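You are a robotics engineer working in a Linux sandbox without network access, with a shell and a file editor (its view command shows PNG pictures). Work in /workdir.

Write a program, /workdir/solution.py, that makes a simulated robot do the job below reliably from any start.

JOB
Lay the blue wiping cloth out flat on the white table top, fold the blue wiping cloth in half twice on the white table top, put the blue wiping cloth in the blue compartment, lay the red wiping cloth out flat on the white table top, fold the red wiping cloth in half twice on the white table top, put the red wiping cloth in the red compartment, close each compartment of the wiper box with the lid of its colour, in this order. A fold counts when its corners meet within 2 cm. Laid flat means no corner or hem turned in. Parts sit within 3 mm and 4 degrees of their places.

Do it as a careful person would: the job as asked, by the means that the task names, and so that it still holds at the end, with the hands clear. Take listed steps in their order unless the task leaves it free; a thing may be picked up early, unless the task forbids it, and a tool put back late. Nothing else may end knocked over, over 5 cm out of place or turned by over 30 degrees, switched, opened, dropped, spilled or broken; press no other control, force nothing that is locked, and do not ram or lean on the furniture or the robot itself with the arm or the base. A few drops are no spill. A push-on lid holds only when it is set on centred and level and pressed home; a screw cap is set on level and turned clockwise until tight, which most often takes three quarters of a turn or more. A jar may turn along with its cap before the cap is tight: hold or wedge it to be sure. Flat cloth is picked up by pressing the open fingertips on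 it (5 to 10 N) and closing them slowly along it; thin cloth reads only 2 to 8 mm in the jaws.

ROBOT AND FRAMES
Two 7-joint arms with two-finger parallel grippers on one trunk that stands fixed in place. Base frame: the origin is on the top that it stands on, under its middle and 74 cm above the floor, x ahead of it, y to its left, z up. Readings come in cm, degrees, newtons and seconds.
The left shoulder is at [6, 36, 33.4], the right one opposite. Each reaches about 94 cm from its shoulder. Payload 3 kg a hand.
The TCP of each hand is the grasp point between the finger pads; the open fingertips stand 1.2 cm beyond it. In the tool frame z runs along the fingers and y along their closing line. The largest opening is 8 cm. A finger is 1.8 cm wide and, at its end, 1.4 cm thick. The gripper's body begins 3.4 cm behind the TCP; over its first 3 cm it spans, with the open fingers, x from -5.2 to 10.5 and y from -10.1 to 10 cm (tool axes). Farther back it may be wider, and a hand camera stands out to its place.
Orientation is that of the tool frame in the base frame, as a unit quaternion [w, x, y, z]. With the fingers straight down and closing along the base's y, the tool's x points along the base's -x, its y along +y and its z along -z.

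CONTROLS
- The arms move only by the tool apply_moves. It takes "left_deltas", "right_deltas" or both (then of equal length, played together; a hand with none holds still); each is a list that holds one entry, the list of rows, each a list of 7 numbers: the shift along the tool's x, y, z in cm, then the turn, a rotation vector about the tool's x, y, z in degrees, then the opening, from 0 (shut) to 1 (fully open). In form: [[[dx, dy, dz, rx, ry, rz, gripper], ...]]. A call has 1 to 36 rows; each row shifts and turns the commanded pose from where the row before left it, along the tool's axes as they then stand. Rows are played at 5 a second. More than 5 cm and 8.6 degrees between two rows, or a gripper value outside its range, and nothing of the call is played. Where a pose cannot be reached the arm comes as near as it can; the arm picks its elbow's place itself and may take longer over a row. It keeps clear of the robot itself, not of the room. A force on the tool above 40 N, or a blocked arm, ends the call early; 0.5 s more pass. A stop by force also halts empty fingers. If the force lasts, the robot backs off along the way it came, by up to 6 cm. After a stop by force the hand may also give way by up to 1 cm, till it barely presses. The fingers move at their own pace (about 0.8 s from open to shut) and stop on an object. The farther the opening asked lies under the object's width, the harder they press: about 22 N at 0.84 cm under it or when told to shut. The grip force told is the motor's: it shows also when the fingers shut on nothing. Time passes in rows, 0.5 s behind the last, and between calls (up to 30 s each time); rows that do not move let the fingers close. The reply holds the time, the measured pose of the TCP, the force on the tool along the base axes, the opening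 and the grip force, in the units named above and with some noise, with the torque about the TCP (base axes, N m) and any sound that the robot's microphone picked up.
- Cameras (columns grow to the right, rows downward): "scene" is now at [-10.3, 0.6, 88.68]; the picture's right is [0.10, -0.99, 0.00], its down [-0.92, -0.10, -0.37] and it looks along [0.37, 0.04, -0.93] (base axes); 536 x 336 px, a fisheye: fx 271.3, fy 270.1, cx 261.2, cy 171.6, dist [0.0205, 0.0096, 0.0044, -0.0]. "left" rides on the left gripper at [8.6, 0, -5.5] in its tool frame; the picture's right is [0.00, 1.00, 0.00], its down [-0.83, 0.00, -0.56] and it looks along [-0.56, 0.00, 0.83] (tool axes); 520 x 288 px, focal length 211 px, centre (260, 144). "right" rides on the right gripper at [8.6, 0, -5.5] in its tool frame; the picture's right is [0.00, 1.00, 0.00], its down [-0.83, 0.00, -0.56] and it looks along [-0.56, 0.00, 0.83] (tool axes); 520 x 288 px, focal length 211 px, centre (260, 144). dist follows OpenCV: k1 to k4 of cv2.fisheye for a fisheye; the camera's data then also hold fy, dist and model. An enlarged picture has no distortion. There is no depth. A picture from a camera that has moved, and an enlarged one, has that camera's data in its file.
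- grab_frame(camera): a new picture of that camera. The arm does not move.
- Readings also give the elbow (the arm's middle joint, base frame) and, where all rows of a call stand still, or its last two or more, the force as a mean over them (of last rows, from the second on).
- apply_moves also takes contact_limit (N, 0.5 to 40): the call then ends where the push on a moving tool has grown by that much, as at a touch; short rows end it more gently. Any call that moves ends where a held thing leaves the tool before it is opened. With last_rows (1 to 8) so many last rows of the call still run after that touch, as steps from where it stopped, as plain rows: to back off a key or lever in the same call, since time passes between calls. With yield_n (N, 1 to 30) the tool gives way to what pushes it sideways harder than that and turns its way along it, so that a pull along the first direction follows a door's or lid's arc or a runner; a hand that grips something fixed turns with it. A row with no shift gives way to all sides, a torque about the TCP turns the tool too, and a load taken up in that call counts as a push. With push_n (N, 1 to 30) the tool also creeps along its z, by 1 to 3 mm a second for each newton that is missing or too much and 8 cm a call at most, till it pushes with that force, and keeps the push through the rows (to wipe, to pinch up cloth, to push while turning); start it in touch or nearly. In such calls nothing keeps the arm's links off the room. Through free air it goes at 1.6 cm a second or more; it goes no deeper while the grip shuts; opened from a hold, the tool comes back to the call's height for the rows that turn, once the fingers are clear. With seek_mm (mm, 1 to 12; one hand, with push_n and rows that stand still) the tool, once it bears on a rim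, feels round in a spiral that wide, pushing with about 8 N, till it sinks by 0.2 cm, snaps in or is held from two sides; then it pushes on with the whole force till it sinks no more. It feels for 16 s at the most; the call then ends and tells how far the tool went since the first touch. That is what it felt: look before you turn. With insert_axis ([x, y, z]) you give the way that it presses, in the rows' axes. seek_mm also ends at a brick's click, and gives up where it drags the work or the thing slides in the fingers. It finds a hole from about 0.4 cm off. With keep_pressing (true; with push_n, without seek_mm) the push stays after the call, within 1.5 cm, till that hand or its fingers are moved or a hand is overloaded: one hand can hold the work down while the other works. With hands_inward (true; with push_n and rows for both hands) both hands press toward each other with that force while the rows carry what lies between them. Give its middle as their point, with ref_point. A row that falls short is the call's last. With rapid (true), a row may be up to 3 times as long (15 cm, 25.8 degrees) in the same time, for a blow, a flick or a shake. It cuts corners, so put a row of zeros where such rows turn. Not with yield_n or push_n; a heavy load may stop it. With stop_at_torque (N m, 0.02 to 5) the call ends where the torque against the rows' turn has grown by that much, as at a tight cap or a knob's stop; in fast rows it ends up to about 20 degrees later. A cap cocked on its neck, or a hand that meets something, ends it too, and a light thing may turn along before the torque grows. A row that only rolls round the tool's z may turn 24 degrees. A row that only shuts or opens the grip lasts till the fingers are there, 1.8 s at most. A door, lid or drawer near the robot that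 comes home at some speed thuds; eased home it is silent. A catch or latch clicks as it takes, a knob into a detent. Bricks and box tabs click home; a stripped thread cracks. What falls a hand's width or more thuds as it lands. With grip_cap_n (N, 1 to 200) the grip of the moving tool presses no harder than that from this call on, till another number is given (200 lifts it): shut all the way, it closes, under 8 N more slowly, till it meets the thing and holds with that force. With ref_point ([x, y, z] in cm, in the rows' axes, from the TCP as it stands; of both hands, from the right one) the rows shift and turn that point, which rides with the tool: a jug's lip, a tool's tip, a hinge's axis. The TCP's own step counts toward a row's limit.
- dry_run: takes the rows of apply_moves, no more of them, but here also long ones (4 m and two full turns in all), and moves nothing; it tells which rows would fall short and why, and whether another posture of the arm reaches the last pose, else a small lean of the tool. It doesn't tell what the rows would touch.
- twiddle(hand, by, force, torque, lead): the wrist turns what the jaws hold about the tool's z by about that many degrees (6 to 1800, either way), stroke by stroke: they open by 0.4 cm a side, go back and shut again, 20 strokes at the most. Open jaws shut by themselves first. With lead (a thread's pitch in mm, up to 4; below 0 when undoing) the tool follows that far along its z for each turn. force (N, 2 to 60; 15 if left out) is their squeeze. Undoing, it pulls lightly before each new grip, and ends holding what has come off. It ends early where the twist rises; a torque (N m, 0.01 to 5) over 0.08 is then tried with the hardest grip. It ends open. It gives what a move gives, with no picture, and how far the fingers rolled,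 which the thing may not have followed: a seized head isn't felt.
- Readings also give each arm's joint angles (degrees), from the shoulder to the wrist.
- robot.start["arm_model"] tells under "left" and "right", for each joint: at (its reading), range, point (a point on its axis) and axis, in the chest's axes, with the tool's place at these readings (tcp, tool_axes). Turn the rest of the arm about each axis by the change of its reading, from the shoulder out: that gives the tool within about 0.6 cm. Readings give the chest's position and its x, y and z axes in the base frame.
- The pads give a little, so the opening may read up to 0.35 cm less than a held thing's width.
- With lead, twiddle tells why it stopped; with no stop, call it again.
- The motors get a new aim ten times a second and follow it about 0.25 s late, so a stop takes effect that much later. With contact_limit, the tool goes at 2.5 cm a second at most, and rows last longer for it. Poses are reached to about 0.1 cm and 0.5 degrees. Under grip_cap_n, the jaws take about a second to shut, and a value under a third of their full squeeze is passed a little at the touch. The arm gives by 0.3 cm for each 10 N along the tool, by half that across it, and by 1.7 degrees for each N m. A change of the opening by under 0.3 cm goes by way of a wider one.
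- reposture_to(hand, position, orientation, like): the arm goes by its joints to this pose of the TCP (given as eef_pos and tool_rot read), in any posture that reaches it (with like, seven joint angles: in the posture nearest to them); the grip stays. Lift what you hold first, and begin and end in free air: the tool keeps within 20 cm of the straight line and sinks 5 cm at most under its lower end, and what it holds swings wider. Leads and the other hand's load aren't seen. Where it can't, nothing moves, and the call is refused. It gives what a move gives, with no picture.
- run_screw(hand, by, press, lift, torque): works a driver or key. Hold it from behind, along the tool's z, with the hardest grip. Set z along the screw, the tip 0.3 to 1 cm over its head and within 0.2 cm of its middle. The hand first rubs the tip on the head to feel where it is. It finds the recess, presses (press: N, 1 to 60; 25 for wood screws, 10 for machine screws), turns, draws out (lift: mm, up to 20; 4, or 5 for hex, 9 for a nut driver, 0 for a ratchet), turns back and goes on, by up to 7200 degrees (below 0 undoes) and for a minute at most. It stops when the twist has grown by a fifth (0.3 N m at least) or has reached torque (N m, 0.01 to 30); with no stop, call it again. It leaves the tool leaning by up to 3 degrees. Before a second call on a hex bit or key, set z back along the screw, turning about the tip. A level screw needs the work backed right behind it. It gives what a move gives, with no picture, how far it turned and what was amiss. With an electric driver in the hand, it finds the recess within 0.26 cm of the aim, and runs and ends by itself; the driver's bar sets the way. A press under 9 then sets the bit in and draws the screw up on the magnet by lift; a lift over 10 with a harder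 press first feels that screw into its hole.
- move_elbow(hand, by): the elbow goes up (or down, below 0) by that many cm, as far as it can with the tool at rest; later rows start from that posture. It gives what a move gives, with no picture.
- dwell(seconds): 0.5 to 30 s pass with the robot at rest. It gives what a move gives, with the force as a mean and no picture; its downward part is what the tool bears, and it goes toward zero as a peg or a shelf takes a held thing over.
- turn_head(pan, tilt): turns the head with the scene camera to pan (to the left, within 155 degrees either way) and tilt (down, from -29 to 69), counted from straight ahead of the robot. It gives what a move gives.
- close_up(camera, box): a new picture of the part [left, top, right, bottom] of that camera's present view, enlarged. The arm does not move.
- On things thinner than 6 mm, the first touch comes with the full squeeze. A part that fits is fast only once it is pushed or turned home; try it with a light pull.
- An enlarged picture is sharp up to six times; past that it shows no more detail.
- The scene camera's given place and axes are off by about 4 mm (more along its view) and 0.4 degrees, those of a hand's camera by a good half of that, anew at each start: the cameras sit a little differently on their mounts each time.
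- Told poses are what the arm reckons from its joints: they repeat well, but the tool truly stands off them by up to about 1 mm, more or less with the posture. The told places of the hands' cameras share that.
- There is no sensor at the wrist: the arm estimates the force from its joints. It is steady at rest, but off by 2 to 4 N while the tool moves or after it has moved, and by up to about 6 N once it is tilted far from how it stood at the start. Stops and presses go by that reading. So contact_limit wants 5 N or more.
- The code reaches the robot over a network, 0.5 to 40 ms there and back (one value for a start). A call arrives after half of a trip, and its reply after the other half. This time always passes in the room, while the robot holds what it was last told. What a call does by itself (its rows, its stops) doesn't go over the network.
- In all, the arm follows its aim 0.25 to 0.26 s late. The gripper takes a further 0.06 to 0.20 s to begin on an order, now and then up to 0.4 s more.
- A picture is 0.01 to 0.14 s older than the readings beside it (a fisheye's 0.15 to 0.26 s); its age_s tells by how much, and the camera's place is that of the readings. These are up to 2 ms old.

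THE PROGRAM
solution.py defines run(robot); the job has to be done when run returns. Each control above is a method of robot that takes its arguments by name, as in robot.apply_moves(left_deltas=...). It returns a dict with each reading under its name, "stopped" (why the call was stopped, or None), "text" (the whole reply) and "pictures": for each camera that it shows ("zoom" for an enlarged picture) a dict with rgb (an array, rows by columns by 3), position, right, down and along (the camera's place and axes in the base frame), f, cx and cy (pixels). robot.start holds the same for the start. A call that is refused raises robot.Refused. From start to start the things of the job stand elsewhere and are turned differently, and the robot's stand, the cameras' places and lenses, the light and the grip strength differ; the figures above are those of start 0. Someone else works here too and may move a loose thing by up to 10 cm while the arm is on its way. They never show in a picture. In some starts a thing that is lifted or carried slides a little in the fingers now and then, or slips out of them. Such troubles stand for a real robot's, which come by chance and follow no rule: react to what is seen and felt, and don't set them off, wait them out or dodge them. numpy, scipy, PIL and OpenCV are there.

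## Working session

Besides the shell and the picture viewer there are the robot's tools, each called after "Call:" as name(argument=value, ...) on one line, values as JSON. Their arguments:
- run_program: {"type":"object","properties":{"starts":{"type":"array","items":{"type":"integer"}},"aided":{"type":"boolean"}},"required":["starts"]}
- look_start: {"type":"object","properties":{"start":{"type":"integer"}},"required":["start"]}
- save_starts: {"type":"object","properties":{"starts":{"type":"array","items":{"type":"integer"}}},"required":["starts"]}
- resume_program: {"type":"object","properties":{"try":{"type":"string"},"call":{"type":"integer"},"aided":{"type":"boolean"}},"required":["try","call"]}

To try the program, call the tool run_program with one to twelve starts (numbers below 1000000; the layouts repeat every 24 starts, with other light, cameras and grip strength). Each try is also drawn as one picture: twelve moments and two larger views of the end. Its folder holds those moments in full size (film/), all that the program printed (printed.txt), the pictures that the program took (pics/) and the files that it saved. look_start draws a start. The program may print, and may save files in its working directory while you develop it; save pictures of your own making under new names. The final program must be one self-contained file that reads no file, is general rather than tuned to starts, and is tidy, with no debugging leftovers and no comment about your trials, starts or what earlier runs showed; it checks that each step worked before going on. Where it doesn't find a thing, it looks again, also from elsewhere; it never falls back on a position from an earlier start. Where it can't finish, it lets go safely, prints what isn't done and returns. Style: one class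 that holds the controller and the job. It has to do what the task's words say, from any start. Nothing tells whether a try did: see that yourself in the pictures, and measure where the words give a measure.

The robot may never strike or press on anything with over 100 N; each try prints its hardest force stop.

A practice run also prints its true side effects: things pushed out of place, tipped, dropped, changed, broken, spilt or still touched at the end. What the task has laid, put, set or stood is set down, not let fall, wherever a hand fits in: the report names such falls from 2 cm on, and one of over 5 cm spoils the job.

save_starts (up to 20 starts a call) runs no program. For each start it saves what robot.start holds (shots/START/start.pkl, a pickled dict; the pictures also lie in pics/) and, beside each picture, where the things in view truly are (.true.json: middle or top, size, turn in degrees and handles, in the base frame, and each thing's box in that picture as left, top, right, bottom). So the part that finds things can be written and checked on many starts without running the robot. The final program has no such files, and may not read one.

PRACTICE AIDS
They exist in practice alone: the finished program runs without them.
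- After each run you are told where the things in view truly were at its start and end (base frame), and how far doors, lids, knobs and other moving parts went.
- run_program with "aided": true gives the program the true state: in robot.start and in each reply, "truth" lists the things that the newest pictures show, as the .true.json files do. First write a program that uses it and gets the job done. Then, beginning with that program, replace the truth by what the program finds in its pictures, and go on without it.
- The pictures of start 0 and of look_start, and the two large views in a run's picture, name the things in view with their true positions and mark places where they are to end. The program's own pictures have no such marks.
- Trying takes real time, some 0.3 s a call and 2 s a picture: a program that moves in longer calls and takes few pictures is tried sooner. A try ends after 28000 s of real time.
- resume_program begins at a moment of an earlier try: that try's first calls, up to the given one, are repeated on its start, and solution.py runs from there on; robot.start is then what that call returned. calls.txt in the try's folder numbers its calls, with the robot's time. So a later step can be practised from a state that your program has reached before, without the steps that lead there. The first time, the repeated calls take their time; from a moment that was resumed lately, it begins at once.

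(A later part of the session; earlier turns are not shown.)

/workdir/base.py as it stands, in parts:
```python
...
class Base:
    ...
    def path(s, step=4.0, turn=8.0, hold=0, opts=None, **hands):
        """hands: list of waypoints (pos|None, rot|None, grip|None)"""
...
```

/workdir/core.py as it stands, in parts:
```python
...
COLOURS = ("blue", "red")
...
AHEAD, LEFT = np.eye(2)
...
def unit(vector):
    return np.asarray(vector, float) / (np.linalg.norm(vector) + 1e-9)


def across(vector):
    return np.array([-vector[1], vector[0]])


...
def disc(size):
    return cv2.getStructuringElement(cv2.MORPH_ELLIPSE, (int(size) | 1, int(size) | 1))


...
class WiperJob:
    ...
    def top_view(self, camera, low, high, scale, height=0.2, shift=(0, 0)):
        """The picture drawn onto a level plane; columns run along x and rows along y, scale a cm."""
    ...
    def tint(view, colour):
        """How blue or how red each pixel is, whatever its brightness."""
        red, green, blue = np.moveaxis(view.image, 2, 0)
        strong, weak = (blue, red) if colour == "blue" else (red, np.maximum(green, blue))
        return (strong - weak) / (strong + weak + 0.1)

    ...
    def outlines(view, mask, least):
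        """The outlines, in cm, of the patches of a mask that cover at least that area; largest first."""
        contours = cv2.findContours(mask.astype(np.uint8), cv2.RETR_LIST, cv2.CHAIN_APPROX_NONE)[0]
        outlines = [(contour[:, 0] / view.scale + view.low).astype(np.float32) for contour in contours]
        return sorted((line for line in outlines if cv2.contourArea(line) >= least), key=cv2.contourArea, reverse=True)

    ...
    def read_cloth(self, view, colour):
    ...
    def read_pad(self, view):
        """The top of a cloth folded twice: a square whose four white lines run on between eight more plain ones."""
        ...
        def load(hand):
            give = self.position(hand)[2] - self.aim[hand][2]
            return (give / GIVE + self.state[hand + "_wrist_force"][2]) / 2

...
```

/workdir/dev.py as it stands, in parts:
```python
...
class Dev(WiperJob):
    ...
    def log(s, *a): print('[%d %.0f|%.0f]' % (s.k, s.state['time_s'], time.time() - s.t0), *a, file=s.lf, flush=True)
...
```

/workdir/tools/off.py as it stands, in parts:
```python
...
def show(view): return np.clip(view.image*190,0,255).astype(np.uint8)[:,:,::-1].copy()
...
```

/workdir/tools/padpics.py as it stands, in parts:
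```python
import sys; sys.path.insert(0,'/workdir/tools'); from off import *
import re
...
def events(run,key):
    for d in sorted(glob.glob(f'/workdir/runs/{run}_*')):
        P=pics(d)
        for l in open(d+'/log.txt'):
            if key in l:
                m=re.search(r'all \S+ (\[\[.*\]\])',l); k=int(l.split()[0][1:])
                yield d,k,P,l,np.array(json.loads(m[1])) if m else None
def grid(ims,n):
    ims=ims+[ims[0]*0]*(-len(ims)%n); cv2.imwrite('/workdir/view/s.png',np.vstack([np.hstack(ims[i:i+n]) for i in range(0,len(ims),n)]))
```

```bash
cd /workdir; sed 's/ q .*//' runs/096*/log.txt | cut -c1-210; cat > /tmp/t4.py <<'EOF'
import sys; sys.path.insert(0,'/workdir/tools'); from padpics import *
import pickle
D=[]; last=(0,0)
for d,k,P,l,c in events('094','>> pad'):
    prev=last; last=(d,k)
    if prev[0]==d and k-prev[1]<30: continue
    D.append((d[-4:],[load(P[k+i]) for i in (-4,-3,-1,0)],c))
pickle.dump(D,open('/tmp/pads.pkl','wb'))
out=[]
for n,cams,c in D:
    m=c[:,:2].mean(0)+(1,-1)
    for cam in (cams[1],cams[3]):
        v=J.top_view(cam,m-4,m+3.999,25,.5); im=up(show(v)); cv2.putText(im,n,(5,195),0,.4,(0,0,0)); out.append(im)
grid(out,10)
EOF
python3 /tmp/t4.py
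```

```text
[1 245|1] app l [56.98,-4.99,20.98] F [-0.0,-1.0,2.0] w 7.98
[2 245|2] >> pad True [6.8,7.2,7.2,7.2,95.5,1.8,-2.7,0.0,0.0,0.0,0.0] open 0.27 top 1.5 pair 0.3 all 0.6 [[44.7,3.1,0.6],[44.5,3.0,0.4],[44.3,3.3,0.2],[44.5,3.3,0.1]]
[3 248|4] app l [52.37,-4.33,9.99] F [-0.0,1.0,1.0] w 6.99
[4 249|4] app l [52.33,-4.3,2.96] F [0.0,-2.0,1.0] w 6.99
[5 251|7] app l [52.33,-4.28,1.68] F [0.0,-2.0,3.0] w 6.99
[6 252|9] app l [52.37,-4.3,1.58] F [-0.0,-2.0,5.0] w 6.99
[7 252|12] app l [52.41,-4.3,1.55] F [-1.0,-2.0,7.0] w 6.99
[8 260|34] app l [57.16,10.24,3.58] F [-0.0,-2.0,-1.0] w 6.99
[9 261|35] app l [57.14,10.23,4.06] F [-0.0,-2.0,-1.0] w 6.99
[10 264|38] app l [61.1,10.29,21.04] F [1.0,-0.0,0.0] w 7.77
[11 264|39] >> pad True [6.8,7.1,7.1,7.2,95.7,0.4,2.1,0.0,0.0,0.0,0.0] open 0.27 top 1.3 pair 0.4 all 0.7 [[49.7,17.7,0.7],[49.5,17.6,0.4],[49.3,17.9,0.2],[49.6,17.9,0.1]]
[12 267|41] app l [32.59,39.0,20.96] F [2.0,-0.0,2.0] w 7.77
[13 267|42] >> seat [28.65,38.78,0.02,18.3] wiper box [38.5,39.0,2.5] yaw 90.0 tilt 0
[14 271|45] app l [62.94,10.18,9.96] F [-0.0,1.0,-1.0] w 7.77
[15 272|46] app l [62.98,10.15,0.51] F [0.0,-2.0,0.0] w 7.77
[16 277|58] app l [62.71,10.22,1.83] F [-0.0,2.0,2.0] w 0.51
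[16 277|58] >> stow True 0.51 open 0.25 top 2.9 pair 0.4 all 0.7 [[50.4,17.4,0.6],[50.1,17.3,0.4],[49.9,17.7,0.2],[50.2,17.7,0.1]]
[17 285|100] app l [28.57,14.77,4.5] F [3.0,-1.0,2.0] w 0.45
[18 290|132] app l [28.58,41.09,3.32] F [1.0,2.0,0.0] w 0.45
[18 290|132] >> stow True 0.45 open 0.20 top 4.9 pair 0.5 all 1.0 [[21.9,30.9,1.3],[21.9,31.1,0.8],[21.6,31.1,0.6],[21.6,31.5,0.5]]
[19 292|140] app l [28.59,42.68,12.04] F [1.0,-1.0,-0.0] w 2.94
[19 292|140] >> stow True 2.94 open 0.26 top 2.1 pair 0.5 all 0.9 [[21.9,31.2,1.3],[21.9,31.1,0.8],[21.6,31.1,0.6],[21.6,31.5,0.5]]
[20 294|142] app l [32.6,38.71,21.06] F [1.0,-0.0,0.0] w 8.01
[21 294|143] >> seat [28.63,38.78,0.05,18.31] wiper box [38.5,39.0,2.5] yaw 90.0 tilt 0
[21 294|143] >> inbox True [7.6,8.2] open 0.26 top 2.1 pair 0.5 all 0.9 [[21.9,31.2,1.3],[21.9,31.1,0.8],[21.6,31.1,0.6],[21.6,31.5,0.5]]
```

View /workdir/view/s.png

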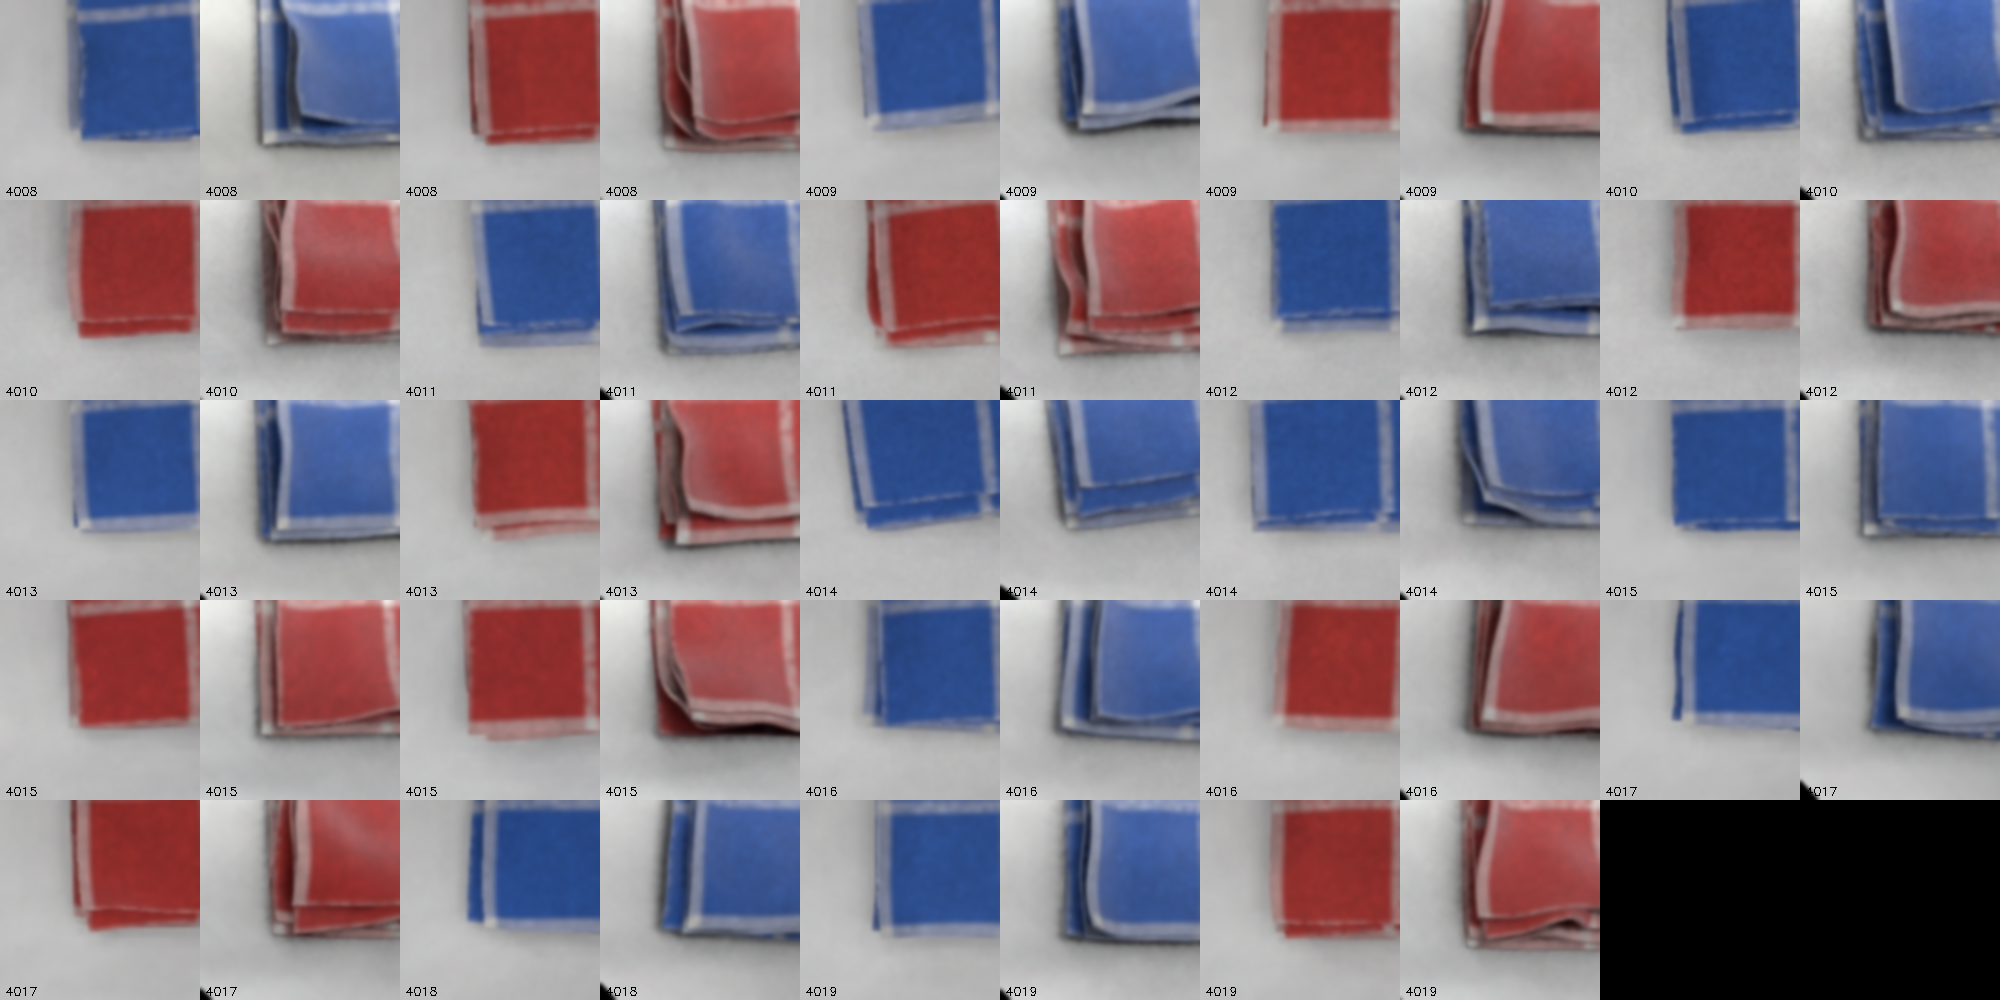

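```bash
cd /workdir && cat > /tmp/t5.py <<'EOF'
import sys; sys.path.insert(0,'/workdir/tools'); from padpics import *
import pickle
D=pickle.load(open('/tmp/pads.pkl','rb')); out=[]; E=[]
for n,cams,c in D:
    m=c[:,:2].mean(0)+(7,-7); v=J.top_view(cams[0],m-12,m+12,10,.9); col=max(COLOURS,key=lambda q:J.tint(v,q).mean()); J.read_cloth(v,col); pad=J.read_pad(v)
    way=max(*pad.axes,*-pad.axes,key=lambda a:a@AHEAD); o=unit(across(way)-way); corner=pad.middle+10.3*o
    feet,slopes=[],[]
    for cam in (cams[1],cams[3]):
        view=J.top_view(cam,corner-o-4,corner-o+3.999,20,.2)
        pale=np.log(view.image.min(2)+.15); edges=np.hypot(*np.gradient(pale))*view.scale
        even=cv2.morphologyEx(((edges<float(sys.argv[1]))&(J.tint(view,col)>.15)).astype(np.uint8),cv2.MORPH_OPEN,disc(21))
        sq=J.outlines(view,even,2)[0]; tip=sq[np.argmax(sq@o)]+.75*o
        slopes.append((view.eye[:2]-tip)/(view.eye[2]-view.height)); feet.append(tip)
        sil=J.outlines(view,cv2.morphologyEx(((J.tint(view,col)>.07)|(edges>.8)).astype(np.uint8),cv2.MORPH_CLOSE,disc(11)),2)[0]; b=sil[np.argmax(sil@o)]-.4*o
        im=show(view)
        for q,k in ((sq,(0,255,0)),(sil,(0,255,255))): cv2.polylines(im,[((q-view.low)*20).round().astype(np.int32)],True,k,1)
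        out.append(up(im))
    h=(feet[0]-feet[1])@o/((slopes[1]-slopes[0])@o); g=np.r_[feet[1]+h*slopes[1]-b,h]
    t=c[c[:,2].argmax()]-c[c[:,2].argmin()]; E.append([*(g-t),np.linalg.norm(g)-np.linalg.norm(t)])
    print(n,g.round(1),t.round(1),'%.1f %.1f'%(np.linalg.norm(g),np.linalg.norm(t)))
print(np.mean(E,0).round(2),np.std(E,0).round(2)); grid(out,12)
EOF
python3 /tmp/t5.py 0.5
```

```text
4008 [ 0.1 -0.7  1.2] [ 0.1 -0.7  1.6] 1.4 1.7
4008 [ 0.2 -0.8  0.8] [ 0.5 -0.4  1.3] 1.2 1.4
4009 [ 0.3 -0.4  0.8] [-0.3 -0.2  0.9] 1.0 1.0
4009 [-0.  -0.5  0.7] [-0.8 -0.2  0.8] 0.9 1.1
4010 [ 0.1 -1.6  1. ] [ 0.7 -0.6  1.1] 1.9 1.4
4010 [ 0.5 -0.3  0.9] [0.9 0.  0.9] 1.1 1.3
4011 [ 0.9 -0.6  0.6] [ 1.1 -0.1  0.7] 1.2 1.3
4011 [ 0.8 -1.   0.7] [ 0.9 -0.5  1.1] 1.5 1.5
4012 [ 0.5 -0.3  0.8] [ 0.7 -0.4  0.9] 1.0 1.2
4012 [ 0.1 -0.4  0.9] [ 0.  -0.3  1. ] 1.0 1.0
4013 [ 0.4 -0.7  0.3] [-0.3 -0.3  0.6] 0.8 0.7
4013 [ 1.  -0.2  0.8] [ 0.4 -0.4  1.5] 1.3 1.6
4014 [ 0.3 -0.3  1.1] [ 1.1 -0.2  0.6] 1.2 1.3
4014 [-0.  -0.1  1.7] [ 0.6 -0.3  1.4] 1.7 1.6
4015 [ 0.1 -0.3  0.6] [ 0.2 -0.2  0.9] 0.6 0.9
4015 [-0.  -0.5  0.3] [-0.1 -0.4  0.6] 0.6 0.7
4015 [ 0.4 -0.3  1.2] [ 0.1 -0.4  1.4] 1.3 1.5
4016 [-0.1 -1.   0.8] [ 0.  -0.9  1. ] 1.3 1.3
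4016 [ 0.1 -0.6  0.6] [-0.3  0.1  0.9] 0.8 1.0
4017 [ 0.1 -0.9  0.7] [-0.2 -0.6  0.9] 1.1 1.1
4017 [ 0.4 -0.7  0.9] [ 0.7 -0.3  0.7] 1.2 1.0
4018 [-0.  -1.1  0.5] [-0.5 -0.7  0.5] 1.3 1.0
4019 [ 0.1 -0.9  0.5] [-0.2 -0.6  1.1] 1.0 1.3
4019 [ 0.6 -0.2  0.6] [0.8 0.  0.7] 0.8 1.1
[ 0.02 -0.23 -0.16 -0.08] [0.42 0.27 0.27 0.19]
```

View /workdir/view/s.png

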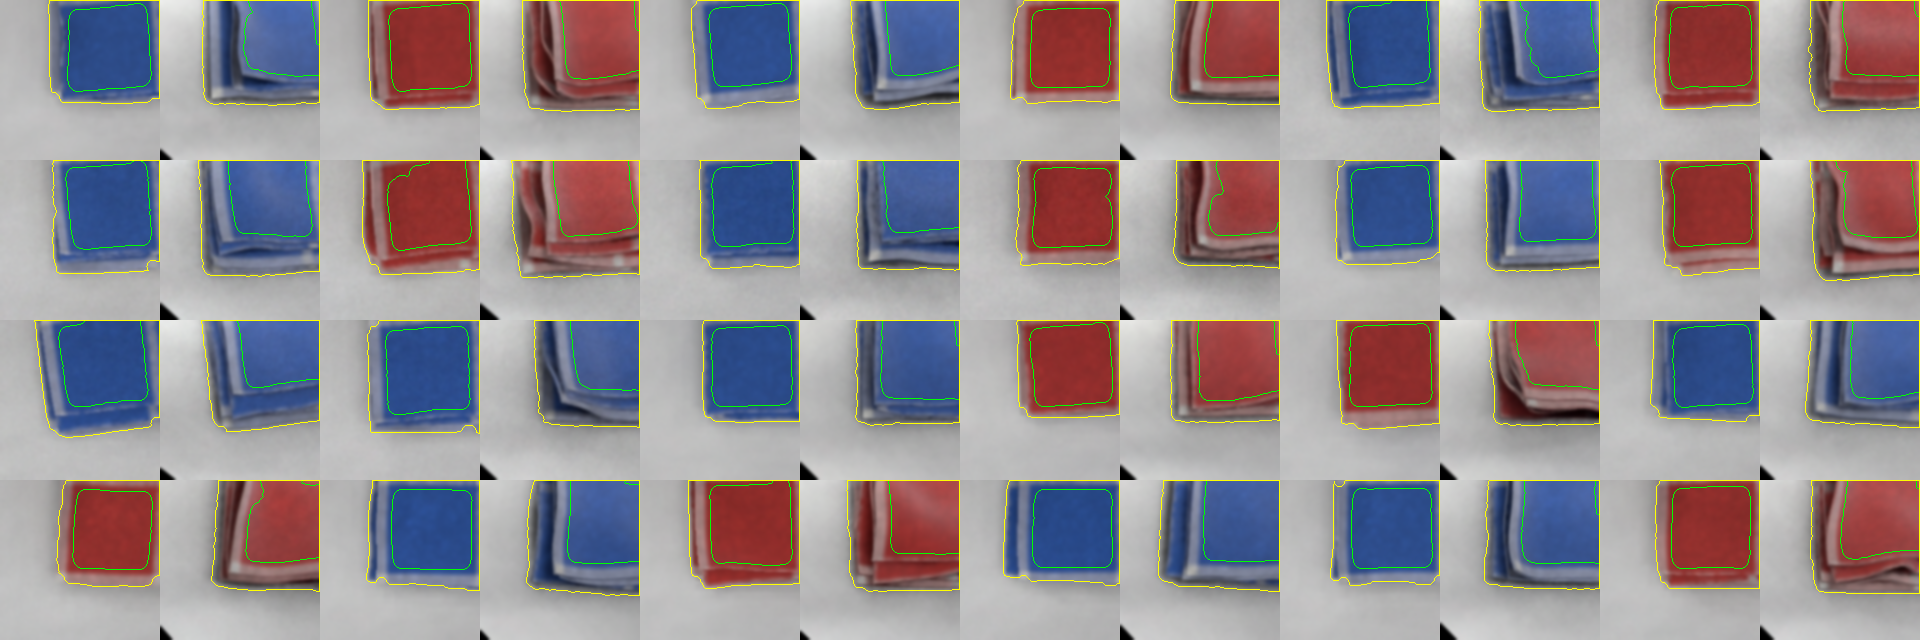

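```bash
cd /workdir && python3 /tmp/t5.py 0.6 | tail -1; python3 /tmp/t5.py 0.7 | tail -1; python3 tools/ps.py 094 | grep -B1 box | grep -v '^--' | sed 's/flat.*|x/ |x/; s/^ *box/   box/; s/ [TF] \[[0-9.]*,[0-9.]*,.*\]//' | paste - - | tr -s ' '; python3 - <<'EOF'
import sys; sys.path.insert(0,'/workdir/tools'); from padpics import *
out=[]
for f in sorted(glob.glob('runs/094*/v*box*')):
    im=cv2.imread(f)[20:240,20:240].copy(); cv2.putText(im,f.split('start')[1][:4],(5,12),0,.4,(0,0,0)); out.append(im)
grid(out,7)
EOF
```

```text
[ 0.01 -0.23 -0.16 -0.08] [0.42 0.28 0.27 0.19]
[ 0.   -0.21 -0.16 -0.1 ] [0.42 0.27 0.27 0.19]
4008 |x 0.1 0.0 -0.2 y -0.7 -0.8 0.1 z 1.7 0.6 0.2 1.7	 box 41.6 30.6 |x -0.4 -0.5 -0.2 y -0.6 -0.9 0.0 z 1.2 0.5 0.3 T [7.6,9.3] 1.3
4009 |x -0.3 -0.7 -0.2 y -0.2 -0.3 0.1 z 1.0 0.6 0.3 1.0	 box 41.7 30.9 |x -0.5 -0.8 -0.3 y -0.4 -0.3 0.0 z 1.1 0.7 0.3 T [7.6,8.7] 1.2
4009 |x -0.8 -0.6 -0.7 y -0.2 -0.4 0.1 z 0.9 0.6 0.4 1.1	 box 21.8 31.2 |x -0.6 -0.6 -0.6 y -0.2 -0.3 0.2 z 1.0 0.5 0.5 T [7.8,8.3] 1.1
4010 |x 0.7 0.1 0.3 y -0.6 -0.4 -0.1 z 1.5 0.7 0.5 1.4	 box 41.6 31.2 |x 0.4 0.2 0.1 y -0.9 -0.6 -0.2 z 1.6 0.8 0.5 T [8.1,9.1] 1.6
4010 |x 0.9 0.1 0.7 y 0.0 -0.2 -0.1 z 1.0 0.8 0.8 1.3	 box 21.3 32.1 |x 0.0 -0.4 0.1 y -0.4 -0.2 -0.2 z 0.8 0.6 0.5 T [7.6,7.8] 0.8
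4011 |x 1.1 0.5 0.1 y -0.1 0.0 0.2 z 0.8 0.6 0.6 1.3	 box 41.2 31.9 |x -0.1 -0.2 -0.2 y -0.6 -0.3 -0.1 z 0.7 0.5 0.4 T [7.7,8.3] 0.9
4011 |x 0.9 0.4 0.8 y -0.5 -0.7 -0.1 z 1.2 1.0 0.2 1.5	 box 23.0 30.5 |x 0.8 1.0 0.2 y -0.5 -0.2 -0.2 z 1.1 0.9 0.3 T [8.1,9.8] 1.4
4012 |x 0.7 0.7 0.0 y -0.4 -0.4 0.0 z 1.0 0.8 0.5 1.2	 box 41.9 31.6 |x -0.2 -0.3 -0.3 y -0.3 -0.4 -0.1 z 0.9 0.8 0.4 T [7.5,8.5] 0.9
4012 |x 0.0 -0.3 -0.1 y -0.3 -0.2 -0.1 z 1.3 0.8 0.4 1.0	 box 21.4 30.6 |x -0.3 -0.6 -0.3 y -0.4 -0.3 -0.2 z 1.0 0.7 0.4 T [7.6,8.8] 0.9
4013 |x -0.3 -0.5 -0.4 y -0.3 -0.2 0.1 z 0.7 0.3 0.3 0.7	 box 41.2 30.5 |x -0.1 -0.4 -0.4 y -0.3 -0.3 -0.1 z 0.6 0.4 0.3 T [7.6,8.7] 0.6
4013 |x 0.4 -0.4 0.5 y -0.4 -0.4 -0.1 z 1.6 0.5 0.5 1.6	 box 21.2 31.8 |x -0.6 -1.0 -0.2 y -1.2 -0.8 -0.4 z 1.7 0.5 0.5 T [7.8,8.6] 1.9
4014 |x 0.6 0.4 0.2 y -0.3 -0.4 -0.2 z 1.5 1.4 1.4 1.6	 box 41.6 31.6 |x 0.3 -0.1 0.0 y 0.1 -0.1 -0.1 z 1.3 1.2 1.0 T [7.8,8.4] 1.2
4015 |x 0.2 0.1 -0.1 y -0.2 -0.6 0.0 z 1.0 0.6 0.3 0.9	 box 41.3 30.6 |x -0.4 -0.3 -0.2 y -0.5 -0.6 -0.2 z 0.9 0.6 0.2 T [7.5,9.0] 1.0
4016 |x 0.0 0.2 -0.1 y -0.9 -1.0 0.2 z 1.2 0.6 0.6 1.3	 box 40.9 31.1 |x 0.6 0.8 0.0 y -1.0 -0.6 0.1 z 1.9 0.7 0.8 T [8.1,8.1] 2.0
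4016 |x -0.3 -0.4 -0.3 y 0.1 -0.1 0.1 z 1.0 0.6 0.4 1.0	 box 21.6 31.7 |x -0.1 -0.2 -0.2 y 0.0 -0.1 0.1 z 1.0 0.7 0.5 T [7.7,8.4] 0.9
4017 |x -0.2 -0.2 -0.2 y -0.6 -1.0 0.1 z 1.0 0.8 0.3 1.2	 box 41.8 30.8 |x -0.1 -0.2 -0.2 y -0.5 -0.7 0.1 z 1.1 0.9 0.3 T [7.9,8.8] 1.1
4017 |x 0.7 -0.2 0.4 y -0.3 -0.6 0.1 z 0.8 0.6 0.4 1.0	 box 23.0 30.2 |x 1.4 -0.3 -0.1 y 0.0 -0.6 -0.1 z 0.9 1.4 0.5 T [8.3,9.0] 1.9
4019 |x -0.2 -0.2 -0.1 y -0.6 -0.7 0.0 z 1.4 0.5 0.4 1.3	 box 40.6 30.6 |x 0.0 -0.3 -0.1 y -0.3 -0.5 0.0 z 1.3 0.5 0.4 T [7.8,8.5] 1.1
4019 |x 0.8 0.1 0.3 y 0.0 -0.5 0.0 z 0.8 0.6 0.3 1.1	 box 21.8 31.4 |x 0.0 -0.2 -0.1 y -0.5 -0.6 -0.2 z 1.2 0.9 0.3 T [7.7,8.4] 1.2
```

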